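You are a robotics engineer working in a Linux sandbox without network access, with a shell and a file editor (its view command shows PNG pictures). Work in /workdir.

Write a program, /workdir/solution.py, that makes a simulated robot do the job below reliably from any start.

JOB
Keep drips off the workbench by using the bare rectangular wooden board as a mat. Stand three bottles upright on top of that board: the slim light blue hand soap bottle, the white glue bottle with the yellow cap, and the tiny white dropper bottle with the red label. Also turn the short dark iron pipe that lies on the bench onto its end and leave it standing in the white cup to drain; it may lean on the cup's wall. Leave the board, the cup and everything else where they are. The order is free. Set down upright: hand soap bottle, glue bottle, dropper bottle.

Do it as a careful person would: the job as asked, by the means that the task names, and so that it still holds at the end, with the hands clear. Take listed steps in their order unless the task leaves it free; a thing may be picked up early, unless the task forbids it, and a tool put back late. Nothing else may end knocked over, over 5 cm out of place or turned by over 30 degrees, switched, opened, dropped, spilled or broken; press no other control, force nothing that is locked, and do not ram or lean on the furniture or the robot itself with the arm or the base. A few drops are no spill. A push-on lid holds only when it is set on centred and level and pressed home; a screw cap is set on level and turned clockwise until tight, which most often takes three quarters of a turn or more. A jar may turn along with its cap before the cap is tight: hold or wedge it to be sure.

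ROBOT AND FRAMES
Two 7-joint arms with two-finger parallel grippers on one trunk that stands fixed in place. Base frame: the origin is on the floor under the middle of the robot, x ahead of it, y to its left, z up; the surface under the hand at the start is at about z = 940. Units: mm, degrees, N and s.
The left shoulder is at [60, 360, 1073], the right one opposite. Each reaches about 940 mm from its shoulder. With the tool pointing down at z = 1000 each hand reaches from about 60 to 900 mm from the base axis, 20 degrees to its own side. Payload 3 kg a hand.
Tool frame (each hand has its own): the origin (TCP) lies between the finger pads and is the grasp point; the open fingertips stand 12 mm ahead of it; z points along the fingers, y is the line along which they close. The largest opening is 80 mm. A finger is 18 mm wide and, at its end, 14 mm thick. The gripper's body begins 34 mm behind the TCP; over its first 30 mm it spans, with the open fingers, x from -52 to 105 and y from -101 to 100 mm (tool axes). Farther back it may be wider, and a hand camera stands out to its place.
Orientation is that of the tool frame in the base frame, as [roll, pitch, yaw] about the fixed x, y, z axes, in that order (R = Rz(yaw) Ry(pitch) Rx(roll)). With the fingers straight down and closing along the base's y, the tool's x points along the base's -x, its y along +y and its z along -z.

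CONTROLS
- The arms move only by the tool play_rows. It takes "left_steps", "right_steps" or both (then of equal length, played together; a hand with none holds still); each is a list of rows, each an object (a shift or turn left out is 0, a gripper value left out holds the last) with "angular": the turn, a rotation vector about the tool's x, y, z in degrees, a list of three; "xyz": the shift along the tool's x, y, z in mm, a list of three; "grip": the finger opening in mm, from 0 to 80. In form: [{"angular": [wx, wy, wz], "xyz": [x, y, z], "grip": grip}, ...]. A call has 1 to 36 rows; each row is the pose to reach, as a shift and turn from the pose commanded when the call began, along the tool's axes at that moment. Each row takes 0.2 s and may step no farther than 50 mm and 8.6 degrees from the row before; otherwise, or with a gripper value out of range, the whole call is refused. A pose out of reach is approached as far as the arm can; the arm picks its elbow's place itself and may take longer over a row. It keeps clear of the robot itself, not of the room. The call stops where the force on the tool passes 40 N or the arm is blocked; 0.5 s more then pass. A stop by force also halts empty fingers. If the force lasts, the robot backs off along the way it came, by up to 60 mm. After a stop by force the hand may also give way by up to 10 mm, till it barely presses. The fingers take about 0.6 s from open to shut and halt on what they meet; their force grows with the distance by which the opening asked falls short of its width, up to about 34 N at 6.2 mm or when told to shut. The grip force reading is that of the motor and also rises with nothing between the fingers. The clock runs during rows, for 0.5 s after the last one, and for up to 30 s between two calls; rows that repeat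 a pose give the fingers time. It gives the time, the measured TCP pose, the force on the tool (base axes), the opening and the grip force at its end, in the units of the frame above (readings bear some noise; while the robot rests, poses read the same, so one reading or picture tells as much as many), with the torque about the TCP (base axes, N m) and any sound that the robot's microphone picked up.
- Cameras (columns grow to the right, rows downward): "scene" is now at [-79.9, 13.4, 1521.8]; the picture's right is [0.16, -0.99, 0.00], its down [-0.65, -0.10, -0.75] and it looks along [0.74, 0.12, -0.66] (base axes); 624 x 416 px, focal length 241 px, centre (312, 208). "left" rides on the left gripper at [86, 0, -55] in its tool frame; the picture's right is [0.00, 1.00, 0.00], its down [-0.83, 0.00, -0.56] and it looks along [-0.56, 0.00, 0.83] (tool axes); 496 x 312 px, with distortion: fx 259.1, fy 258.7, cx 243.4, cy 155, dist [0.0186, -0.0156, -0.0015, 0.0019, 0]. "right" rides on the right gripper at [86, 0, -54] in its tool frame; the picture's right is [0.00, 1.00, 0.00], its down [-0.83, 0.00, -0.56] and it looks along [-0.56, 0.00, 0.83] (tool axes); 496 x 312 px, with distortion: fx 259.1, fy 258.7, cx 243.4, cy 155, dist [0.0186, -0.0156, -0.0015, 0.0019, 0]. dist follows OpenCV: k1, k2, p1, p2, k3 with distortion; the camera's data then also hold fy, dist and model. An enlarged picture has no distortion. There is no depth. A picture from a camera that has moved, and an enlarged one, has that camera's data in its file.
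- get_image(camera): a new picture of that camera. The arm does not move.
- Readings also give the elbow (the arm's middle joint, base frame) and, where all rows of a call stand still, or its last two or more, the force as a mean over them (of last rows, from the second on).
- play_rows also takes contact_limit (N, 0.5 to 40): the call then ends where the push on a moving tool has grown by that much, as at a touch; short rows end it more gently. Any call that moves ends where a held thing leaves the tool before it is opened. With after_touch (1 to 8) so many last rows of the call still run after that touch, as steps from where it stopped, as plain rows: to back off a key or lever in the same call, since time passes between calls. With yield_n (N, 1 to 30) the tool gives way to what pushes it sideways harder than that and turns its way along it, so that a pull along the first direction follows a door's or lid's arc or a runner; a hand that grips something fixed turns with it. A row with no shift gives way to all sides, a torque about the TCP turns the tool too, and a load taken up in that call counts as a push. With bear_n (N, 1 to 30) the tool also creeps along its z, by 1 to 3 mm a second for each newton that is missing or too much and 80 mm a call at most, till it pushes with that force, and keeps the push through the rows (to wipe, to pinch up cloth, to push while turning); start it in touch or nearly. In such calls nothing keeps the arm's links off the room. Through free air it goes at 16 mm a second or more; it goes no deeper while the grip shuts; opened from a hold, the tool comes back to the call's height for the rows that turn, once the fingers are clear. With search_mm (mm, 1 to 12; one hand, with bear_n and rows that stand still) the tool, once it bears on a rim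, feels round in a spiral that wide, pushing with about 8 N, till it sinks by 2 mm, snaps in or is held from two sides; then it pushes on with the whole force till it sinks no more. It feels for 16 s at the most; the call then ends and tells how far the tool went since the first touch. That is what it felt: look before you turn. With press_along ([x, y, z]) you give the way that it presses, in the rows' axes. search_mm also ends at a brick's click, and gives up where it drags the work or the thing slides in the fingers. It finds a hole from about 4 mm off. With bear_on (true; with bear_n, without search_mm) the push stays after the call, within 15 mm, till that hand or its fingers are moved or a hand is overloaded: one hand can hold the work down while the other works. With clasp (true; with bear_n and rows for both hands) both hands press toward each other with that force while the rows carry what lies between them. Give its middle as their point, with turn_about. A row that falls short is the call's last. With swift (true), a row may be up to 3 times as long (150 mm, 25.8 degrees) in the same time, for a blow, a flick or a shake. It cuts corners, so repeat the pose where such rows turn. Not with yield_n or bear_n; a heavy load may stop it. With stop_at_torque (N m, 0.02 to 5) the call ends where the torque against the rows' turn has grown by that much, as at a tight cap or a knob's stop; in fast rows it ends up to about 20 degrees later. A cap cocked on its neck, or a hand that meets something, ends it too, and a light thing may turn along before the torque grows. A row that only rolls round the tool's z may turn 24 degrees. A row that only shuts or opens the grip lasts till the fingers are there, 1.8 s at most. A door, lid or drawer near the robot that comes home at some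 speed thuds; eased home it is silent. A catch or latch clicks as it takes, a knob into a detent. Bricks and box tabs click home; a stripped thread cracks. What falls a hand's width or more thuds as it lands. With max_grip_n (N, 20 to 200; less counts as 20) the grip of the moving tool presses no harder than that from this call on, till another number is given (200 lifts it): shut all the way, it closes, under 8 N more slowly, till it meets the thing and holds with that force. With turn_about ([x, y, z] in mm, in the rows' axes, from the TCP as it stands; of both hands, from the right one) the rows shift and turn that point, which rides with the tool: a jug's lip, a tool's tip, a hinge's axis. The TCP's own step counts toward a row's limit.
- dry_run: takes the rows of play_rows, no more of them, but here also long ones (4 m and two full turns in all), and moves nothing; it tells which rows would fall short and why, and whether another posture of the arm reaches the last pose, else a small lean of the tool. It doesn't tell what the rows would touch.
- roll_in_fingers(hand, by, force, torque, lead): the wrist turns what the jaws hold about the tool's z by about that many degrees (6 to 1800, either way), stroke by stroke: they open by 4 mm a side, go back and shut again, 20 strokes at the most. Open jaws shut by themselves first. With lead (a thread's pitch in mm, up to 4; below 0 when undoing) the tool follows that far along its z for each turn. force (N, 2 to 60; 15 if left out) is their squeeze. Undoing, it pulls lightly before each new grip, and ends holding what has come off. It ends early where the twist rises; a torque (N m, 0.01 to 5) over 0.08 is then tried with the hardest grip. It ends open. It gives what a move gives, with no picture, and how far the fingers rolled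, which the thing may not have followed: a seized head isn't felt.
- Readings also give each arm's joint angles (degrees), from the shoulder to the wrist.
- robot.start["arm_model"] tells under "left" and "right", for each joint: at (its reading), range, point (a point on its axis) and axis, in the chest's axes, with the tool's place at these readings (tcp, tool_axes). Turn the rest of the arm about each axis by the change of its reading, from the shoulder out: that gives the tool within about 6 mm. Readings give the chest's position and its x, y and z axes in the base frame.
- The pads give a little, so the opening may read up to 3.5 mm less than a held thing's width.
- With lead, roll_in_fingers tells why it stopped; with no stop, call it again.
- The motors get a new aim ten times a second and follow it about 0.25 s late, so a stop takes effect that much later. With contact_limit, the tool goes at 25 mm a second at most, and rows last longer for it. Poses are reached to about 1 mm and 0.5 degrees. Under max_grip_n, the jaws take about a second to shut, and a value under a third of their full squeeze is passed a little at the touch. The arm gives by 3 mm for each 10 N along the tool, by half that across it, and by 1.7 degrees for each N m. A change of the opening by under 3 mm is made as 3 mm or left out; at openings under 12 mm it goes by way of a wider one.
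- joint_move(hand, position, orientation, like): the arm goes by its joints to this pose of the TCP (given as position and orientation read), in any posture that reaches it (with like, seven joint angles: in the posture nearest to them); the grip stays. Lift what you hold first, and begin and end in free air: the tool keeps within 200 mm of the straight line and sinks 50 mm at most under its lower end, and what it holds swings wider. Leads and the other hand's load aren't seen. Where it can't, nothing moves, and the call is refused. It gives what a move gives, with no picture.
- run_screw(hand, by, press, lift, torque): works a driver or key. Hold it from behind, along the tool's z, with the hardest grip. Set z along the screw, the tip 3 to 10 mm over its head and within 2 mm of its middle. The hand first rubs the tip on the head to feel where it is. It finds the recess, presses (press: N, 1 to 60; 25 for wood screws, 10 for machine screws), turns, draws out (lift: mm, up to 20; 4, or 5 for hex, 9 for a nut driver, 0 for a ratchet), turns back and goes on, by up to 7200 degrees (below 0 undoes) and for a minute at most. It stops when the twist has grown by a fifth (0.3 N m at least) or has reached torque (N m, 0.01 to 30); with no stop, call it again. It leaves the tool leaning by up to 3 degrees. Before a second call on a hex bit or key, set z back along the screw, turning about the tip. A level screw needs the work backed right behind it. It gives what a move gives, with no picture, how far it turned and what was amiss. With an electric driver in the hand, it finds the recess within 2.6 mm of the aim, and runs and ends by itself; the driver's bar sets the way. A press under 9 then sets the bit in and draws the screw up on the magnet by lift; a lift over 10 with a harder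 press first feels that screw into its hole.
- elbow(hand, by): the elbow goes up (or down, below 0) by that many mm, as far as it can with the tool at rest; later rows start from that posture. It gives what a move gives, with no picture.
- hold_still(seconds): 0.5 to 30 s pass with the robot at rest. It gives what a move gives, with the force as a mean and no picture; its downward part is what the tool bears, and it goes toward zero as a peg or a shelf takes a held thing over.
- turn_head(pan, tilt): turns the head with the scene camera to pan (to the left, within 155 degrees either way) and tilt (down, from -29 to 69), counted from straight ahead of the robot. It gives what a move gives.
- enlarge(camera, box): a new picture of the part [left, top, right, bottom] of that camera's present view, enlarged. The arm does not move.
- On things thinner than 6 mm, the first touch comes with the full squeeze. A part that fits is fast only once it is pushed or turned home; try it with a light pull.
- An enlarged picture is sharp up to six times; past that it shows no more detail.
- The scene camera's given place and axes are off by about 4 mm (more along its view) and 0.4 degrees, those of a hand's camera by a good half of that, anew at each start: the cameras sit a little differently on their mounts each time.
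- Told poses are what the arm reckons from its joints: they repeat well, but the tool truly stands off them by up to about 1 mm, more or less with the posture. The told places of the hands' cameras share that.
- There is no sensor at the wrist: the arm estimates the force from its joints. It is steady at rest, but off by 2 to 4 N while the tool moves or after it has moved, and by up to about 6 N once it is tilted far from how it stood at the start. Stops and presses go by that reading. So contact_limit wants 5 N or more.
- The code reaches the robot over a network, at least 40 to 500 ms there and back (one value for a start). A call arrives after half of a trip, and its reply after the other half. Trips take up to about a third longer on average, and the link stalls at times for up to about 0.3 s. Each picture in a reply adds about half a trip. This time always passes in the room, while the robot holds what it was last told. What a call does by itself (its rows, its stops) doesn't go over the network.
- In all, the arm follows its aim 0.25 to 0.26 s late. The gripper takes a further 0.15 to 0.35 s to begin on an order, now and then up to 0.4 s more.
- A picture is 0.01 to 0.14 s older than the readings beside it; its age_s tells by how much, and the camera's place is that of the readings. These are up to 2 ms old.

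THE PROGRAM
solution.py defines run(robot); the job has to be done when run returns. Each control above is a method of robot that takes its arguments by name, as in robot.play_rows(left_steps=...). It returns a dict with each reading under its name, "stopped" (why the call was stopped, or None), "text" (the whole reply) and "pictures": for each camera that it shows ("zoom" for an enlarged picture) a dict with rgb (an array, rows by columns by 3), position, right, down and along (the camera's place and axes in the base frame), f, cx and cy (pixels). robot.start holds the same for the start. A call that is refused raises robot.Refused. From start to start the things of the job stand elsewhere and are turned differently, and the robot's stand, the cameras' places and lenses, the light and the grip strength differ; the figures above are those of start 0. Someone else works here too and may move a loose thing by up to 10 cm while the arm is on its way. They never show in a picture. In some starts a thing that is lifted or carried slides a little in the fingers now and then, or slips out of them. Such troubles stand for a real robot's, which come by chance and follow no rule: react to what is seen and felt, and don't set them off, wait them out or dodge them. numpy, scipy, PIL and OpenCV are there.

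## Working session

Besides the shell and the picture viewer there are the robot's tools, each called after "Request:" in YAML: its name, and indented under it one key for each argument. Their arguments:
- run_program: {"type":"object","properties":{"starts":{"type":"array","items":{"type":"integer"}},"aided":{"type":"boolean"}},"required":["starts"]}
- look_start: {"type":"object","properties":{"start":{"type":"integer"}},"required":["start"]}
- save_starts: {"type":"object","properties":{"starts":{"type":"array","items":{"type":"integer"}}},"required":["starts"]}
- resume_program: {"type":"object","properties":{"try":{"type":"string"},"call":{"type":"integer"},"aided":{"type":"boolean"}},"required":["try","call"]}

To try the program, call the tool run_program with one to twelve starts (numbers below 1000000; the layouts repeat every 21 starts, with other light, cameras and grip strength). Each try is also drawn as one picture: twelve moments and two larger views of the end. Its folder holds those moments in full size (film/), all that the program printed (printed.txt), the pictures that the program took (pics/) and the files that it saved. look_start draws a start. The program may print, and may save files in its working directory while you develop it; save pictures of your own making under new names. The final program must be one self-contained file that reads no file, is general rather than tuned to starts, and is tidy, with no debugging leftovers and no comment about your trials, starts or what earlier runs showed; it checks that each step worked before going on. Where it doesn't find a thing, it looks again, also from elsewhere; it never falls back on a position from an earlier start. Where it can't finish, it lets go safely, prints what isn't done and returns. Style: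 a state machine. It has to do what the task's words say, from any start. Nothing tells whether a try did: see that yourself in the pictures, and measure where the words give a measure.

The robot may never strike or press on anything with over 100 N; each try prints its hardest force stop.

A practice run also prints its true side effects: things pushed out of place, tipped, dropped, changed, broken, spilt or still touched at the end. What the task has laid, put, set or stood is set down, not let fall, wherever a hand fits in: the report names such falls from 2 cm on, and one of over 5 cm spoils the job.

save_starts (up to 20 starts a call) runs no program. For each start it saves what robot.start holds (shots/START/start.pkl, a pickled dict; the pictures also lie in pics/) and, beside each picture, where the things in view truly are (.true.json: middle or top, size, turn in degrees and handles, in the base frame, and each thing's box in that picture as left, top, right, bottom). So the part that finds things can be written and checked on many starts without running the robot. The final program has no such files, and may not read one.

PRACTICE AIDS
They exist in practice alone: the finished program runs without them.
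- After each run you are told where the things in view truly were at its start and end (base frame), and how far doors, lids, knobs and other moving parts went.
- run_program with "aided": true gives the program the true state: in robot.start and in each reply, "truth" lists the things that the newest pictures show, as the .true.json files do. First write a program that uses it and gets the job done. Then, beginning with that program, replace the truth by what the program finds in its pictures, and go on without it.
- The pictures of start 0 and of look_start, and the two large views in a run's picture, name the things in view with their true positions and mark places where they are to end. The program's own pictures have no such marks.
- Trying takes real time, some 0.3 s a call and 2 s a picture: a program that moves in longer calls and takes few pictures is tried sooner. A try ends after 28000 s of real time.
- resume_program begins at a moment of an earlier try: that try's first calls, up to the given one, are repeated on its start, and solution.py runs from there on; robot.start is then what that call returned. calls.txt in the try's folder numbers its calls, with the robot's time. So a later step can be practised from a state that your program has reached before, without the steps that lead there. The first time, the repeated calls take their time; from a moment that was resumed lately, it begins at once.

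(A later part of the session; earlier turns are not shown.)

Request:
run_program:
  starts: [0,4]
  aided: true

```text
start 0: the program ran to its end; ended at 912 s after 575 calls; force stops 0; side effects: none; picture: runs/010_start0/film.png
truly, at the start (base frame, mm): hand cleaner bottle middle [812.0, 152.0, 1035.0], turned 1.0 degrees; sample board middle [650.0, -29.0, 959.0], turned -178.0 degrees; wood glue bottle middle [549.0, -276.0, 1025.0], turned 130.0 degrees; water test dropper bottle middle [597.0, 151.0, 985.0], turned 48.0 degrees; iron pipe nipple middle [674.0, 279.0, 953.0], turned -121.0 degrees; mixing cup middle [657.0, -300.0, 988.0], turned 4.0 degrees; primer spray can middle [865.0, -238.0, 1035.0], turned -90.0 degrees; fuse pack middle [801.0, -194.0, 982.0], turned -90.0 degrees; iron tee middle [803.0, -313.0, 951.0], turned -70.0 degrees; fire starter box middle [814.0, -514.0, 1045.0], turned -90.0 degrees; linseed oil bottle middle [920.0, -306.0, 1050.0], turned -90.0 degrees; drain auger box middle [801.0, -36.0, 982.0], turned -90.0 degrees
truly, at the end (base frame, mm): hand cleaner bottle middle [719.0, -16.0, 1073.0], turned -68.0 degrees; sample board middle [650.0, -29.0, 959.0], turned -178.0 degrees; wood glue bottle middle [709.0, -63.0, 1063.0], turned 125.0 degrees; water test dropper bottle middle [589.0, 4.0, 1023.0], turned 38.0 degrees; iron pipe nipple middle [653.0, 276.0, 953.0], turned -148.0 degrees; mixing cup middle [657.0, -300.0, 988.0], turned 4.0 degrees; shop rag middle [664.0, 484.0, 960.0], its own corners [[598.0, 562.0, 943.0], [585.0, 456.0, 947.0], [665.0, 377.0, 947.0], [731.0, 532.0, 943.0]], 39% lying open; torch gas knob middle [854.0, 542.0, 1225.0], turned to 0.0 degrees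 (shut 0.0, open 120.0); cutting oil can middle [760.0, 571.0, 1030.0], turned -80.0 degrees
truly, parts that move: torch gas knob turns from 0 (shut) to 120 (open) degrees: 0 at the start, 0 to 0 on the way, 0 at the end; torch igniter button slides from 0 (shut) to 4 (open) mm: -0 at the start, -0 to -0 on the way, -0 at the end; heater cold valve turns from 0 (shut) to 90 (open) degrees: 90 at the start, 90 to 90 on the way, 90 at the end; heater hot valve turns from 0 (shut) to 90 (open) degrees: 90 at the start, 90 to 90 on the way, 90 at the end
carry: stopped in row 3 (left hand): the held thing left the tool; the commanded pose is now the measured one
carry: stopped in row 11 (left hand): the held thing left the tool; the commanded pose is now the measured one
Not done: iron pipe.

start 4: the program ran to its end; ended at 852 s after 647 calls; force stops 0; side effects: torch valve was changed; the machine was left at fault (leak torch); picture: runs/010_start4/film.png
truly, at the start (base frame, mm): hand cleaner bottle middle [934.0, 370.0, 1035.0], turned 179.0 degrees; sample board middle [699.0, -7.0, 959.0], turned 100.0 degrees; wood glue bottle middle [940.0, -89.0, 1025.0], turned 77.0 degrees; water test dropper bottle middle [698.0, 259.0, 985.0], turned 35.0 degrees; iron pipe nipple middle [816.0, 297.0, 953.0], turned 42.0 degrees; mixing cup middle [660.0, -401.0, 988.0], turned 143.0 degrees; shop rag middle [714.0, 484.0, 960.0], its own corners [[648.0, 562.0, 943.0], [635.0, 456.0, 947.0], [715.0, 377.0, 947.0], [781.0, 532.0, 943.0]], 39% lying open; leak finder can middle [830.0, 530.0, 1025.0], turned -100.0 degrees; cutting oil can middle [810.0, 571.0, 1030.0], turned -80.0 degrees
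truly, at the end (base frame, mm): hand cleaner bottle middle [723.0, 56.0, 1073.0], turned -169.0 degrees; sample board middle [699.0, -7.0, 959.0], turned 100.0 degrees; wood glue bottle middle [744.0, -63.0, 1063.0], turned 13.0 degrees; water test dropper bottle middle [662.0, 46.0, 1023.0], turned 35.0 degrees; iron pipe nipple middle [660.0, -401.0, 994.0], turned 103.0 degrees; mixing cup middle [660.0, -401.0, 988.0], turned 143.0 degrees; shop rag middle [714.0, 484.0, 960.0], its own corners [[648.0, 562.0, 943.0], [635.0, 456.0, 947.0], [715.0, 377.0, 947.0], [781.0, 532.0, 943.0]], 39% lying open; torch gas knob middle [896.0, 557.0, 1225.0], turned to 34.8 degrees (shut 0.0, open 120.0); screwdriver middle [600.0, 632.0, 953.0], turned -86.0 degrees
truly, parts that move: torch igniter button slides from 0 (shut) to 4 (open) mm: -0 at the start, -0 to -0 on the way, -0 at the end; torch gas knob turns from 0 (shut) to 120 (open) degrees: 0 at the start, 0 to 34.8 on the way, 34.8 at the end; heater hot valve turns from 0 (shut) to 90 (open) degrees: 90 at the start, 90 to 90 on the way, 90 at the end; heater cold valve turns from 0 (shut) to 90 (open) degrees: 90 at the start, 90 to 90 on the way, 90 at the end
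take: stopped in row 11 (left hand): the force on the tool changed by as much as was asked; the commanded pose now lies on the row's line, as far along as the tool got
take: stopped in row 5 (left hand): the force on the tool changed by as much as was asked; the commanded pose now lies on the row's line, as far along as the tool got
Done.
```

```bash
cd /workdir; wc -l src/* dev/spy.py; cut -c1-230 runs/010_start0/log.txt | sed 's/stopped in row//; s/the force on the tool changed by as much.*/TOUCH/' | awk '/^survey/{n++} n<=3' | grep -v "true" | head -90
```

```text
  290 src/a_core.py
  204 src/b_stereo.py
  175 src/c_find.py
  356 src/d_plan.py
   91 src/e_rig.py
  226 src/f_job.py
   69 dev/spy.py
 1411 total
calibrate 0
survey 18
   MOVED fire starter block [835.0, -513.0, 1004.0] -> [835.0, -446.0, 1004.0] yaw -90.0 -90.0 tilt 0 in survey {'left': array([ 660.1,  199.9, 1310.7,    0.1,    5.3]), 'right': array([ 660.5, -280. , 1310.2,    0.3,    5.1])}
   MOVED fire starter block [835.0, -446.0, 1004.0] -> [835.0, -513.0, 1004.0] yaw -90.0 -90.0 tilt 0 in survey {'left': array([ 660.1,  199.9, 1310.7,    0.1,    5.3]), 'right': array([ 660.5, -280. , 1310.2,    0.3,    5.1])}
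   MOVED fire starter block [835.0, -513.0, 1004.0] -> [835.0, -446.0, 1004.0] yaw -90.0 -90.0 tilt 0 in survey {'left': array([ 660.1,  199.9, 1310.7,    0.1,    5.3]), 'right': array([ 660.5, -280. , 1310.2,    0.3,    5.1])}
   MOVED fire starter block [835.0, -446.0, 1004.0] -> [835.0, -513.0, 1004.0] yaw -90.0 -90.0 tilt 0 in survey {'left': array([ 660.1,  199.9, 1310.7,    0.1,    5.3]), 'right': array([ 660.5, -280. , 1310.2,    0.3,    5.1])}
   MOVED fire starter block [835.0, -513.0, 1004.0] -> [835.0, -446.0, 1004.0] yaw -90.0 -90.0 tilt 0 in survey {'left': array([ 660.8,  100.7, 1310. ,    0.2,    4.9]), 'right': array([ 659.4, -380.2, 1310.3,   -0.2,    5. ])}
   MOVED fire starter block [835.0, -446.0, 1004.0] -> [835.0, -513.0, 1004.0] yaw -90.0 -90.0 tilt 0 in survey {'left': array([ 660.8,  100.7, 1310. ,    0.2,    4.9]), 'right': array([ 659.4, -380.2, 1310.3,   -0.2,    5. ])}
   MOVED fire starter block [835.0, -513.0, 1004.0] -> [835.0, -446.0, 1004.0] yaw -90.0 -90.0 tilt 0 in survey {'left': array([ 660.8,  100.7, 1310. ,    0.2,    4.9]), 'right': array([ 659.4, -380.2, 1310.3,   -0.2,    5. ])}
   MOVED fire starter block [835.0, -446.0, 1004.0] -> [835.0, -513.0, 1004.0] yaw -90.0 -90.0 tilt 0 in survey {'left': array([ 660.8,  100.7, 1310. ,    0.2,    4.9]), 'right': array([ 659.4, -380.2, 1310.3,   -0.2,    5. ])}
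   front 508.0 board [648. -32.] 3.0 ([650.0, -29.0, 959.0], -178.0)
choose 55
    iron pipe end left grasp [692.  309.  957.5  59.  -40. ] 9 down [ 576.7  244.7 1025.   -75.    50. ] 7 36s
approach 56
  57 100.2 l 2 [ 440.4  429.8 1311.     0.1    4.9] w 49.0 F [0.6, -0.5, 1.1] dlink [16. 39. 73.] gap [25.]  
  60 102.8 l 2 [ 440.4  429.8 1311.     0.1    4.9] w 49.0 F [0.7, -0.6, 1.3] dlink [16. 39. 73.] gap [25.]  
  63 108.7 l 19 [ 664.4  361.9 1192.1   47.8  -31.9] w 49.0 F [0.5, 1.4, -2.2] dlink [ 5. 11. 19.] gap [25.]  
  66 111.9 l 5 [ 715.8  347.4 1190.5   59.5  -40.1] w 49.0 F [1.7, 0.4, -0.4] dlink [4. 5. 7.] gap [25.]  
  69 115.3 l 6 [ 714.8  347.9 1010.9   58.7  -40. ] w 49.0 F [1.5, -0.2, -2.5] dlink [ 7. 15. 29.] gap [25.]  
align 71
  73 118.5 l 2 [ 715.2  347.8 1012.    59.3  -40. ] w 49.0 F [2.1, 0.2, -2.0] dlink [ 6. 15. 29.] gap [25.]  
take 75
  76 123.9 l 16 [691.8 309.1 957.4  58.8 -40.1] w 49.0 F [2.7, 1.5, -0.1] dlink [ 6. 15. 30.] gap [25.]  
  79 126.9 l 2 [691.7 309.2 957.4  58.8 -40. ] w 25.6 F [2.3, 1.8, 0.2] dlink [ 6. 15. 30.] gap [25.]  
     in hand: off [ 0.7  0.3 -0. ] tilt 1 fresh
carry 81
  82 130.4 l 3 [692.  309.3 980.6  58.9 -40.1] w 0.0 F [2.0, 1.5, -2.6] dlink [ 6. 14. 28.] gap [25.]  3 (left hand): the held thing left the tool; the commanded pose is now the measured one 
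     in hand: off [-10.3   1.1  21.1] tilt 0 fresh
   SETBACK  3 (left hand): the held thing left the tool; the commanded pose is now the measured one
recover 84
withdraw 84
  85 135.2 l 8 [ 691.5  310.1 1241.    59.   -40.1] w 0.0 F [1.3, 0.5, -3.0] dlink [3. 5. 8.] gap [25.]  
  86 139.9 l 19 [ 486.2  407.5 1300.    10.6   -3.2] w 0.0 F [1.8, 0.1, -0.4] dlink [ 8. 19. 36.] gap [25.]  
  87 141.9 l 5 [ 440.5  430.6 1310.3   -0.1    4.9] w 0.0 F [0.8, -0.1, -1.3] dlink [16. 40. 76.] gap [25.]  
  88 143.4 l 2 [ 439.7  429.7 1310.4   -0.     4.9] w 0.0 F [0.1, 0.2, -0.7] dlink [18. 41. 76.] gap [25.]  
  89 145.6 l 2 [ 439.6  429.8 1310.4   -0.     4.9] w 79.4 F [0.1, 0.2, -0.7] dlink [18. 41. 76.] gap [25.]  
survey 89
   MOVED fire starter block [835.0, -513.0, 1004.0] -> [835.0, -446.0, 1004.0] yaw -90.0 -90.0 tilt 0 in survey {'left': array([ 659.6,  198.7, 1310. ,   -0.3,    5.3]), 'right': array([ 660.6, -280.8, 1309.9,   -0.1,    5. ])}
   MOVED fire starter block [835.0, -446.0, 1004.0] -> [835.0, -513.0, 1004.0] yaw -90.0 -90.0 tilt 0 in survey {'left': array([ 659.6,  198.7, 1310. ,   -0.3,    5.3]), 'right': array([ 660.6, -280.8, 1309.9,   -0.1,    5. ])}
   MOVED fire starter block [835.0, -513.0, 1004.0] -> [835.0, -446.0, 1004.0] yaw -90.0 -90.0 tilt 0 in survey {'left': array([ 660.8,  101.6, 1309.6,    0.4,    5. ]), 'right': array([ 659.7, -379.4, 1310.5,    0.1,    5. ])}
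   MOVED fire starter block [835.0, -446.0, 1004.0] -> [835.0, -513.0, 1004.0] yaw -90.0 -90.0 tilt 0 in survey {'left': array([ 660.8,  101.6, 1309.6,    0.4,    5. ]), 'right': array([ 659.7, -379.4, 1310.5,    0.1,    5. ])}
   MOVED fire starter block [835.0, -513.0, 1004.0] -> [835.0, -446.0, 1004.0] yaw -90.0 -90.0 tilt 0 in survey {'left': array([ 660.8,  101.6, 1309.6,    0.4,    5. ]), 'right': array([ 659.7, -379.4, 1310.5,    0.1,    5. ])}
   MOVED fire starter block [835.0, -446.0, 1004.0] -> [835.0, -513.0, 1004.0] yaw -90.0 -90.0 tilt 0 in survey {'left': array([ 660.8,  101.6, 1309.6,    0.4,    5. ]), 'right': array([ 659.7, -379.4, 1310.5,    0.1,    5. ])}
   front 508.0 board [648. -32.] 3.0 ([650.0, -29.0, 959.0], -178.0)
choose 126
    iron pipe end left grasp [688.5 304.7 957.5  58.  -40. ] 9 down [ 576.7  244.7 1025.   -75.    50. ] 7 38s
approach 127
  128 219.6 l 2 [ 441.2  430.2 1310.1   -0.3    5.1] w 49.3 F [0.0, 1.0, -1.3] dlink [17. 39. 71.] gap [25.]  
  131 222.3 l 2 [ 441.2  430.2 1310.1   -0.3    5.1] w 49.3 F [0.2, 1.0, -1.3] dlink [17. 39. 71.] gap [25.]  
  134 228.3 l 19 [ 662.8  359.9 1189.1   47.4  -32. ] w 49.3 F [0.9, 1.2, -1.7] dlink [ 6. 11. 19.] gap [25.]  
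  137 231.4 l 5 [ 712.6  343.3 1191.7   58.1  -39.9] w 49.3 F [0.9, 0.7, -2.0] dlink [4. 5. 7.] gap [25.]  
  140 234.8 l 6 [ 712.4  342.6 1011.2   58.   -39.9] w 49.3 F [1.4, -0.6, -1.6] dlink [ 6. 13. 24.] gap [25.]  
align 142
  144 237.9 l 2 [ 712.4  342.6 1011.4   58.1  -39.9] w 49.3 F [1.4, -0.7, -1.6] dlink [ 6. 13. 24.] gap [25.]  
take 146
  147 243.3 l 16 [689.  304.6 957.6  58.1 -39.9] w 49.3 F [1.7, 1.9, -1.4] dlink [ 6. 14. 28.] gap [25.]  
  150 246.3 l 2 [688.9 304.8 957.5  58.  -39.9] w 25.6 F [1.7, 2.2, -1.5] dlink [ 5. 14. 28.] gap [25.]  
     in hand: off [-0.1  0.8 -0.7] tilt 0 fresh
carry 152
  153 249.2 l 3 [689.  304.9 978.1  58.1 -40.3] w 25.6 F [1.9, 0.2, -5.5] dlink [ 5. 13. 26.] gap [25.]  
     in hand: off [0.  0.3 0.6] tilt 0 fresh
  156 251.7 l 2 [688.7 304.6 977.1  58.1 -39.8] w 25.6 F [2.2, 0.6, -4.4] dlink [ 4. 13. 26.] gap [25.]  
     in hand: off [-0.   0.2  0.1] tilt 0 fresh
  159 256.2 l 18 [ 651.4  307.5 1005.7   25.1  -18. ] w 0.0 F [1.4, 0.0, -1.3] dlink [ 7. 16. 29.] gap [25.]  11 (left hand): the held thing left the tool; the commanded pose is now the measured one 
     in hand: off [-28.6 -27.   27.6] tilt 122 fresh
   SETBACK  11 (left hand): the held thing left the tool; the commanded pose is now the measured one
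recover 161
withdraw 161
  162 260.8 l 8 [ 651.7  307.5 1286.2   25.2  -17.9] w 0.0 F [2.1, 0.5, -2.0] dlink [ 7. 10. 14.] gap [25.]  
  163 265.9 l 21 [ 440.2  430.4 1309.    -0.1    5. ] w 0.0 F [0.5, -0.3, -1.2] dlink [20. 44. 82.] gap [25.]  
  164 267.3 l 2 [ 440.1  429.5 1309.9   -0.1    5. ] w 0.0 F [1.0, 0.4, -0.4] dlink [19. 44. 81.] gap [25.]  
  165 269.4 l 2 [ 440.1  429.5 1309.9   -0.1    5. ] w 80.0 F [1.1, 0.5, -0.4] dlink [19. 44. 81.] gap [25.]  
survey 165
   MOVED fire starter block [835.0, -513.0, 1004.0] -> [835.0, -446.0, 1004.0] yaw -90.0 -90.0 tilt 0 in survey {'left': array([ 660.1,  200.7, 1311. ,   -0. ,    4.8]), 'right': array([ 659.8, -280.2, 1309.8,    0.2,    5. ])}
   MOVED fire starter block [835.0, -446.0, 1004.0] -> [835.0, -513.0, 1004.0] yaw -90.0 -90.0 tilt 0 in survey {'left': array([ 660.1,  200.7, 1311. ,   -0. ,    4.8]), 'right': array([ 659.8, -280.2, 1309.8,    0.2,    5. ])}
   MOVED fire starter block [835.0, -513.0, 1004.0] -> [835.0, -446.0, 1004.0] yaw -90.0 -90.0 tilt 0 in survey {'left': array([ 659. ,   98.8, 1309.3,   -0.1,    5.2]), 'right': array([ 660. , -379.9, 1310.5,   -0.2,    5.1])}
   MOVED fire starter block [835.0, -446.0, 1004.0] -> [835.0, -513.0, 1004.0] yaw -90.0 -90.0 tilt 0 in survey {'left': array([ 659. ,   98.8, 1309.3,   -0.1,    5.2]), 'right': array([ 660. , -379.9, 1310.5,   -0.2,    5.1])}
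   MOVED fire starter block [835.0, -513.0, 1004.0] -> [835.0, -446.0, 1004.0] yaw -90.0 -90.0 tilt 0 in survey {'left': array([ 659. ,   98.8, 1309.3,   -0.1,    5.2]), 'right': array([ 660. , -379.9, 1310.5,   -0.2,    5.1])}
   MOVED fire starter block [835.0, -446.0, 1004.0] -> [835.0, -513.0, 1004.0] yaw -90.0 -90.0 tilt 0 in survey {'left': array([ 659. ,   98.8, 1309.3,   -0.1,    5.2]), 'right': array([ 660. , -379.9, 1310.5,   -0.2,    5.1])}
   front 508.0 board [648. -32.] 3.0 ([650.0, -29.0, 959.0], -178.0)
choose 202
    dropper bottle board left grasp [ 597.  151. 1007.    0.    0.] 2 down [ 586.5   -4.2 1045.     0.    -0. ] 1 35s
approach 203
  204 343.9 l 2 [ 440.9  430.3 1310.4   -0.1    5.2] w 48.0 F [0.7, 0.0, -0.1] dlink [18. 40. 74.] gap [25.]  
  207 346.5 l 2 [ 440.9  430.3 1310.3   -0.1    5.2] w 48.0 F [0.6, -0.1, 0.0] dlink [18. 40. 74.] gap [25.]  
  210 352.9 l 21 [ 597.4  151.4 1296.4    0.2    0. ] w 48.0 F [-0.2, 1.1, -0.6] dlink [1. 1. 3.] gap [25.]  
  213 356.5 l 7 [ 596.1  151.7 1077.4   -0.4   -0.3] w 48.0 F [-0.1, -1.0, -0.2] dlink [0. 1. 2.] gap [25.]  
align 215
  217 359.9 l 2 [ 597.3  150.8 1076.4    0.2    0.2] w 48.0 F [0.4, -0.6, -0.2] dlink [1. 1. 3.] gap [25.]  
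take 219
```

```bash
cd /workdir; grep -E "^(choose|survey|finish|recover)|SETBACK|MOVED|grasp|dry|iron pipe" runs/010_start0/log.txt | cut -c1-250 | tail -n +10; echo; grep -E "SETBACK|MOVED|grasp|dry" runs/010_start4/log.txt | cut -c1-250
```

```text
    iron pipe (array([674. , 279. , 952.6]), array([-0.5, -0.9,  0. ])) | true ([674.0, 279.0, 953.0], -121.0, 0)
choose 55
    iron pipe end left grasp [692.  309.  957.5  59.  -40. ] 9 down [ 576.7  244.7 1025.   -75.    50. ] 7 36s
   SETBACK stopped in row 3 (left hand): the held thing left the tool; the commanded pose is now the measured one
recover 84
survey 89
   MOVED fire starter block [835.0, -513.0, 1004.0] -> [835.0, -446.0, 1004.0] yaw -90.0 -90.0 tilt 0 in survey {'left': array([ 659.6,  198.7, 1310. ,   -0.3,    5.3]), 'right': array([ 660.6, -280.8, 1309.9,   -0.1,    5. ])}
   MOVED fire starter block [835.0, -446.0, 1004.0] -> [835.0, -513.0, 1004.0] yaw -90.0 -90.0 tilt 0 in survey {'left': array([ 659.6,  198.7, 1310. ,   -0.3,    5.3]), 'right': array([ 660.6, -280.8, 1309.9,   -0.1,    5. ])}
   MOVED fire starter block [835.0, -513.0, 1004.0] -> [835.0, -446.0, 1004.0] yaw -90.0 -90.0 tilt 0 in survey {'left': array([ 660.8,  101.6, 1309.6,    0.4,    5. ]), 'right': array([ 659.7, -379.4, 1310.5,    0.1,    5. ])}
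   MOVED fire starter block [835.0, -446.0, 1004.0] -> [835.0, -513.0, 1004.0] yaw -90.0 -90.0 tilt 0 in survey {'left': array([ 660.8,  101.6, 1309.6,    0.4,    5. ]), 'right': array([ 659.7, -379.4, 1310.5,    0.1,    5. ])}
   MOVED fire starter block [835.0, -513.0, 1004.0] -> [835.0, -446.0, 1004.0] yaw -90.0 -90.0 tilt 0 in survey {'left': array([ 660.8,  101.6, 1309.6,    0.4,    5. ]), 'right': array([ 659.7, -379.4, 1310.5,    0.1,    5. ])}
   MOVED fire starter block [835.0, -446.0, 1004.0] -> [835.0, -513.0, 1004.0] yaw -90.0 -90.0 tilt 0 in survey {'left': array([ 660.8,  101.6, 1309.6,    0.4,    5. ]), 'right': array([ 659.7, -379.4, 1310.5,    0.1,    5. ])}
    iron pipe (array([670. , 275. , 952.6]), array([-0.5, -0.8,  0. ])) | true ([670.0, 275.0, 953.0], -122.0, 0)
choose 126
    iron pipe end left grasp [688.5 304.7 957.5  58.  -40. ] 9 down [ 576.7  244.7 1025.   -75.    50. ] 7 38s
   SETBACK stopped in row 11 (left hand): the held thing left the tool; the commanded pose is now the measured one
recover 161
survey 165
   MOVED fire starter block [835.0, -513.0, 1004.0] -> [835.0, -446.0, 1004.0] yaw -90.0 -90.0 tilt 0 in survey {'left': array([ 660.1,  200.7, 1311. ,   -0. ,    4.8]), 'right': array([ 659.8, -280.2, 1309.8,    0.2,    5. ])}
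   MOVED fire starter block [835.0, -446.0, 1004.0] -> [835.0, -513.0, 1004.0] yaw -90.0 -90.0 tilt 0 in survey {'left': array([ 660.1,  200.7, 1311. ,   -0. ,    4.8]), 'right': array([ 659.8, -280.2, 1309.8,    0.2,    5. ])}
   MOVED fire starter block [835.0, -513.0, 1004.0] -> [835.0, -446.0, 1004.0] yaw -90.0 -90.0 tilt 0 in survey {'left': array([ 659. ,   98.8, 1309.3,   -0.1,    5.2]), 'right': array([ 660. , -379.9, 1310.5,   -0.2,    5.1])}
   MOVED fire starter block [835.0, -446.0, 1004.0] -> [835.0, -513.0, 1004.0] yaw -90.0 -90.0 tilt 0 in survey {'left': array([ 659. ,   98.8, 1309.3,   -0.1,    5.2]), 'right': array([ 660. , -379.9, 1310.5,   -0.2,    5.1])}
   MOVED fire starter block [835.0, -513.0, 1004.0] -> [835.0, -446.0, 1004.0] yaw -90.0 -90.0 tilt 0 in survey {'left': array([ 659. ,   98.8, 1309.3,   -0.1,    5.2]), 'right': array([ 660. , -379.9, 1310.5,   -0.2,    5.1])}
   MOVED fire starter block [835.0, -446.0, 1004.0] -> [835.0, -513.0, 1004.0] yaw -90.0 -90.0 tilt 0 in survey {'left': array([ 659. ,   98.8, 1309.3,   -0.1,    5.2]), 'right': array([ 660. , -379.9, 1310.5,   -0.2,    5.1])}
    iron pipe (array([653. , 276. , 947.6]), array([-0.8, -0.5,  0. ])) | true ([653.0, 276.0, 953.0], -148.0, 133)
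choose 202
    dropper bottle board left grasp [ 597.  151. 1007.    0.    0.] 2 down [ 586.5   -4.2 1045.     0.    -0. ] 1 35s
survey 251
   MOVED fire starter block [835.0, -513.0, 1004.0] -> [835.0, -446.0, 1004.0] yaw -90.0 -90.0 tilt 0 in survey {'left': array([ 659.8,  199.6, 1308.8,   -0.2,    4.9]), 'right': array([ 659.1, -279.4, 1310.5,   -0.1,    4.8])}
   MOVED fire starter block [835.0, -446.0, 1004.0] -> [835.0, -513.0, 1004.0] yaw -90.0 -90.0 tilt 0 in survey {'left': array([ 659.8,  199.6, 1308.8,   -0.2,    4.9]), 'right': array([ 659.1, -279.4, 1310.5,   -0.1,    4.8])}
   MOVED fire starter block [835.0, -513.0, 1004.0] -> [835.0, -446.0, 1004.0] yaw -90.0 -90.0 tilt 0 in survey {'left': array([ 660.8,   98.7, 1310.2,   -0. ,    4.9]), 'right': array([ 660.7, -381.1, 1308.8,   -0.1,    5.3])}
   MOVED fire starter block [835.0, -446.0, 1004.0] -> [835.0, -513.0, 1004.0] yaw -90.0 -90.0 tilt 0 in survey {'left': array([ 660.8,   98.7, 1310.2,   -0. ,    4.9]), 'right': array([ 660.7, -381.1, 1308.8,   -0.1,    5.3])}
   MOVED fire starter block [835.0, -513.0, 1004.0] -> [835.0, -446.0, 1004.0] yaw -90.0 -90.0 tilt 0 in survey {'left': array([ 660.8,   98.7, 1310.2,   -0. ,    4.9]), 'right': array([ 660.7, -381.1, 1308.8,   -0.1,    5.3])}
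   MOVED fire starter block [835.0, -446.0, 1004.0] -> [835.0, -513.0, 1004.0] yaw -90.0 -90.0 tilt 0 in survey {'left': array([ 660.8,   98.7, 1310.2,   -0. ,    4.9]), 'right': array([ 660.7, -381.1, 1308.8,   -0.1,    5.3])}
    iron pipe (array([653. , 276. , 947.6]), array([-0.8, -0.5,  0. ])) | true ([653.0, 276.0, 953.0], -148.0, 133)
choose 288
    glue bottle board right grasp [ 549. -276. 1087.   -0.    0.] 2 down [ 708.8  -61.4 1125.    -0.    -0. ] 2 32s
survey 337
   MOVED fire starter block [835.0, -513.0, 1004.0] -> [835.0, -446.0, 1004.0] yaw -90.0 -90.0 tilt 0 in survey {'left': array([ 659.6,   99.1, 1309.1,    0.1,    4.6]), 'right': array([ 660.1, -380.4, 1310. ,   -0.3,    4.7])}
   MOVED fire starter block [835.0, -446.0, 1004.0] -> [835.0, -513.0, 1004.0] yaw -90.0 -90.0 tilt 0 in survey {'left': array([ 659.6,   99.1, 1309.1,    0.1,    4.6]), 'right': array([ 660.1, -380.4, 1310. ,   -0.3,    4.7])}
    iron pipe (array([653. , 276. , 947.6]), array([-0.8, -0.5,  0. ])) | true ([653.0, 276.0, 953.0], -148.0, 133)
choose 374
    hand soap bottle board left grasp [ 812.  152. 1107.    0.   40.] 5 down [ 706.3    2.1 1145.   -75.    40. ] 4 25s
   MOVED drain auger box [801.0, -36.0, 982.0] -> [796.0, -51.0, 982.0] yaw -90.0 -84.0 tilt 0 in carry {'left': array([ 811.5,  151.6, 1128.1,    0.2,   40.3]), 'right': array([ 439.6, -429.2, 1309.5,    0. ,    5.1])}
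   MOVED fuse pack [801.0, -194.0, 982.0] -> [803.0, -204.0, 982.0] yaw -90.0 -84.0 tilt 0 in carry {'left': array([ 811.5,  151.6, 1128.1,    0.2,   40.3]), 'right': array([ 439.6, -429.2, 1309.5,    0. ,    5.1])}
survey 427
   MOVED fire starter block [835.0, -513.0, 1004.0] -> [835.0, -446.0, 1004.0] yaw -90.0 -90.0 tilt 0 in survey {'left': array([ 659.1,  198.4, 1311.2,   -0.2,    5.2]), 'right': array([ 658.7, -282. , 1310.8,   -0.1,    4.9])}
   MOVED fire starter block [835.0, -446.0, 1004.0] -> [835.0, -513.0, 1004.0] yaw -90.0 -90.0 tilt 0 in survey {'left': array([ 659.1,  198.4, 1311.2,   -0.2,    5.2]), 'right': array([ 658.7, -282. , 1310.8,   -0.1,    4.9])}
   MOVED fire starter block [835.0, -513.0, 1004.0] -> [835.0, -446.0, 1004.0] yaw -90.0 -90.0 tilt 0 in survey {'left': array([ 660.3,  100.3, 1309.8,    0.4,    5.2]), 'right': array([ 660.7, -378.6, 1310.2,    0.1,    5.4])}
   MOVED fire starter block [835.0, -446.0, 1004.0] -> [835.0, -513.0, 1004.0] yaw -90.0 -90.0 tilt 0 in survey {'left': array([ 660.3,  100.3, 1309.8,    0.4,    5.2]), 'right': array([ 660.7, -378.6, 1310.2,    0.1,    5.4])}
   MOVED fire starter block [835.0, -513.0, 1004.0] -> [835.0, -446.0, 1004.0] yaw -90.0 -90.0 tilt 0 in survey {'left': array([ 660.3,  100.3, 1309.8,    0.4,    5.2]), 'right': array([ 660.7, -378.6, 1310.2,    0.1,    5.4])}
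   MOVED fire starter block [835.0, -446.0, 1004.0] -> [835.0, -513.0, 1004.0] yaw -90.0 -90.0 tilt 0 in survey {'left': array([ 660.3,  100.3, 1309.8,    0.4,    5.2]), 'right': array([ 660.7, -378.6, 1310.2,    0.1,    5.4])}
    iron pipe (array([653. , 276. , 947.6]), array([-0.8, -0.5,  0. ])) | true ([653.0, 276.0, 953.0], -148.0, 133)
choose 464
survey 464
   MOVED fire starter block [835.0, -513.0, 1004.0] -> [835.0, -446.0, 1004.0] yaw -90.0 -90.0 tilt 0 in survey {'left': array([ 659.8,  144.6, 1309.7,    0.1,    4.8]), 'right': array([ 660.3, -335.8, 1309.6,    0.2,    5.2])}
    iron pipe (array([653. , 276. , 947.6]), array([-0.8, -0.5,  0. ])) | true ([653.0, 276.0, 953.0], -148.0, 133)
choose 501
survey 501
   MOVED fire starter block [835.0, -446.0, 1004.0] -> [835.0, -513.0, 1004.0] yaw -90.0 -90.0 tilt 0 in survey {'left': array([ 660.4,  255.5, 1309.8,    0. ,    4.9]), 'right': array([ 659.7, -224.6, 1310. ,   -0.2,    4.9])}
   MOVED fire starter block [835.0, -513.0, 1004.0] -> [835.0, -446.0, 1004.0] yaw -90.0 -90.0 tilt 0 in survey {'left': array([ 659.9,  155.3, 1309.4,    0.1,    5. ]), 'right': array([ 660.3, -325.2, 1310. ,    0.5,    4.9])}
   MOVED fire starter block [835.0, -446.0, 1004.0] -> [835.0, -513.0, 1004.0] yaw -90.0 -90.0 tilt 0 in survey {'left': array([ 659.9,  155.3, 1309.4,    0.1,    5. ]), 'right': array([ 660.3, -325.2, 1310. ,    0.5,    4.9])}
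   MOVED fire starter block [835.0, -513.0, 1004.0] -> [836.0, -582.0, 1004.0] yaw -90.0 -89.0 tilt 0 in survey {'left': array([ 659.9,  155.3, 1309.4,    0.1,    5. ]), 'right': array([ 660.3, -325.2, 1310. ,    0.5,    4.9])}
   MOVED fire starter block [836.0, -582.0, 1004.0] -> [835.0, -446.0, 1004.0] yaw -89.0 -90.0 tilt 0 in survey {'left': array([ 660.4,   54.9, 1310.5,    0.1,    5. ]), 'right': array([ 659.2, -424.4, 1309.8,    0. ,    4.9])}
   MOVED fire starter block [835.0, -446.0, 1004.0] -> [835.0, -513.0, 1004.0] yaw -90.0 -90.0 tilt 0 in survey {'left': array([ 660.4,   54.9, 1310.5,    0.1,    5. ]), 'right': array([ 659.2, -424.4, 1309.8,    0. ,    4.9])}
   MOVED fire starter block [835.0, -513.0, 1004.0] -> [836.0, -582.0, 1004.0] yaw -90.0 -89.0 tilt 0 in survey {'left': array([ 660.4,   54.9, 1310.5,    0.1,    5. ]), 'right': array([ 659.2, -424.4, 1309.8,    0. ,    4.9])}
   MOVED fire starter block [836.0, -582.0, 1004.0] -> [835.0, -446.0, 1004.0] yaw -89.0 -90.0 tilt 0 in survey {'left': array([ 660.4,   54.9, 1310.5,    0.1,    5. ]), 'right': array([ 659.2, -424.4, 1309.8,    0. ,    4.9])}
   MOVED fire starter block [835.0, -446.0, 1004.0] -> [835.0, -513.0, 1004.0] yaw -90.0 -90.0 tilt 0 in survey {'left': array([ 660.4,   54.9, 1310.5,    0.1,    5. ]), 'right': array([ 659.2, -424.4, 1309.8,    0. ,    4.9])}
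   MOVED fire starter block [835.0, -513.0, 1004.0] -> [836.0, -582.0, 1004.0] yaw -90.0 -89.0 tilt 0 in survey {'left': array([ 660.4,   54.9, 1310.5,    0.1,    5. ]), 'right': array([ 659.2, -424.4, 1309.8,    0. ,    4.9])}
    iron pipe (array([653. , 276. , 947.6]), array([-0.8, -0.5,  0. ])) | true ([653.0, 276.0, 953.0], -148.0, 133)
choose 538
survey 538
   MOVED fire starter block [836.0, -582.0, 1004.0] -> [835.0, -513.0, 1004.0] yaw -89.0 -90.0 tilt 0 in survey {'left': array([ 659.5,  220.3, 1309. ,   -0.3,    5. ]), 'right': array([ 659.2, -259.5, 1310.7,   -0.1,    4.9])}
   MOVED fire starter block [835.0, -513.0, 1004.0] -> [835.0, -446.0, 1004.0] yaw -90.0 -90.0 tilt 0 in survey {'left': array([ 660.4,  120.1, 1310. ,   -0. ,    4.8]), 'right': array([ 660.4, -359.8, 1310.4,    0.1,    5.3])}
   MOVED fire starter block [835.0, -446.0, 1004.0] -> [835.0, -513.0, 1004.0] yaw -90.0 -90.0 tilt 0 in survey {'left': array([ 660.4,  120.1, 1310. ,   -0. ,    4.8]), 'right': array([ 660.4, -359.8, 1310.4,    0.1,    5.3])}
    iron pipe (array([653. , 276. , 947.6]), array([-0.8, -0.5,  0. ])) | true ([653.0, 276.0, 953.0], -148.0, 133)
choose 575
finish 575

    iron pipe end left grasp [801.1 283.6 957.2  42.   25. ] 10 down [ 631.2 -235.6 1010.    75.   -65. ] 7 40s
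    iron pipe cup right grasp [ 630. -241. 1029.  -30.    0.] 2 down [ 660. -401. 1033.  -30.   -0.] 9 27s
    dropper bottle board left grasp [ 698.  259. 1007.    0.    0.] 2 down [ 662.6   45.3 1045.     0.    -0. ] 1 32s
    glue bottle board right grasp [ 940.  -89. 1087.  180.  -60.] 11 down [ 745.4  -61.3 1125.   120.   -60. ] 3 28s
    hand soap bottle board left grasp [ 931.2  372.8 1107.   -45.    55. ] 22 down [ 716.1   58.6 1145.   -30.    55. ] 3 26s
   MOVED propane torch [930.0, 550.0, 1186.0] -> [931.0, 557.0, 1186.0] yaw -90.0 -93.0 tilt 2 in approach {'left': array([ 890. ,  413.5, 1267.1,  -44.6,   54.8]), 'right': array([ 480.3, -430.1, 1310.2,    0.2,    5. ])}
   MOVED propane torch [930.0, 558.0, 1187.0] -> [934.0, 558.0, 1187.0] yaw -93.0 -91.0 tilt 2 in take {'left': array([ 890.5,  413.1, 1148.5,  -45.1,   55. ]), 'right': array([ 480.2, -430.1, 1310.2,    0.3,    5. ])}
   SETBACK stopped in row 11 (left hand): the force on the tool changed by as much as was asked; the commanded pose now lies on the row's line, as far along as the tool got
   MOVED propane torch [934.0, 558.0, 1187.0] -> [928.0, 564.0, 1187.0] yaw -91.0 -92.0 tilt 3 in withdraw {'left': array([ 913. ,  390.8, 1124.4,  -44.8,   54.9]), 'right': array([ 480.3, -430.1, 1310.2,    0.3,    5. ])}
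   MOVED propane torch [928.0, 564.0, 1187.0] -> [925.0, 552.0, 1186.0] yaw -92.0 -102.0 tilt 0 in withdraw {'left': array([ 890.4,  414.2, 1146.9,  -45.5,   55. ]), 'right': array([ 480.4, -429.9, 1310.2,    0.3,    5. ])}
   MOVED torch gas knob [904.0, 542.0, 1225.0] -> [898.0, 550.0, 1225.0] yaw None None tilt None in survey {'left': array([ 601.2,  199. , 1311.2,   -0.1,    5.2]), 'right': array([ 600.6, -279.4, 1310.4,   -0.1,    5.2])}
    hand soap bottle board left grasp [ 931.2  372.8 1114.   -45.    55. ] 24 down [ 720.1   58.6 1152.   -30.    55. ] 3 28s
   MOVED torch gas knob [898.0, 550.0, 1225.0] -> [897.0, 555.0, 1225.0] yaw None None tilt None in approach {'left': array([ 890.8,  413.7, 1274.1,  -44.8,   55.2]), 'right': array([ 480.3, -430.1, 1310. ,   -0.1,    5. ])}
   SETBACK stopped in row 5 (left hand): the force on the tool changed by as much as was asked; the commanded pose now lies on the row's line, as far along as the tool got
   MOVED propane torch [925.0, 554.0, 1186.0] -> [924.0, 558.0, 1186.0] yaw -106.0 -106.0 tilt 1 in withdraw {'left': array([ 897.9,  406.2, 1148.1,  -44.7,   54.5]), 'right': array([ 480.2, -430.2, 1310. ,   -0.1,    5. ])}
    hand soap bottle board left grasp [ 931.2  372.8 1114.   -45.    55. ] 24 down [ 720.1   58.6 1152.   -30.    55. ] 3 26s
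```

```bash
cd /workdir; ls; ls src dev runs | head -120; wc -l src/*.py
```

```text
cache
dev
pics
runs
shots
solution.py
src
start0
dev:
base.py
build.sh
caltest.py
colstat.py
edge.py
findtest.py
fuse0.py
geo.py
m1.png
m2.png
maps.py
mont.py
offline.py
plantest.py
spy.py
stereo0.py
summ.py
survey_only.py
sv.py
t1.py

runs:
003_start0
004_start0
005_start0
005_start1
005_start12
005_start4
006_start0
007_start0
007_start1
007_start10
007_start2
007_start3
007_start4
007_start5
007_start6
007_start7
007_start8
007_start9
008_start11
008_start12
008_start13
008_start14
008_start15
008_start16
008_start17
008_start18
008_start19
008_start20
009_start12
009_start17
009_start18
009_start2
009_start20
010_start0
010_start4

src:
a_core.py
b_stereo.py
c_find.py
d_plan.py
e_rig.py
f_job.py
  290 src/a_core.py
  204 src/b_stereo.py
  175 src/c_find.py
  356 src/d_plan.py
   91 src/e_rig.py
  226 src/f_job.py
 1342 total
```

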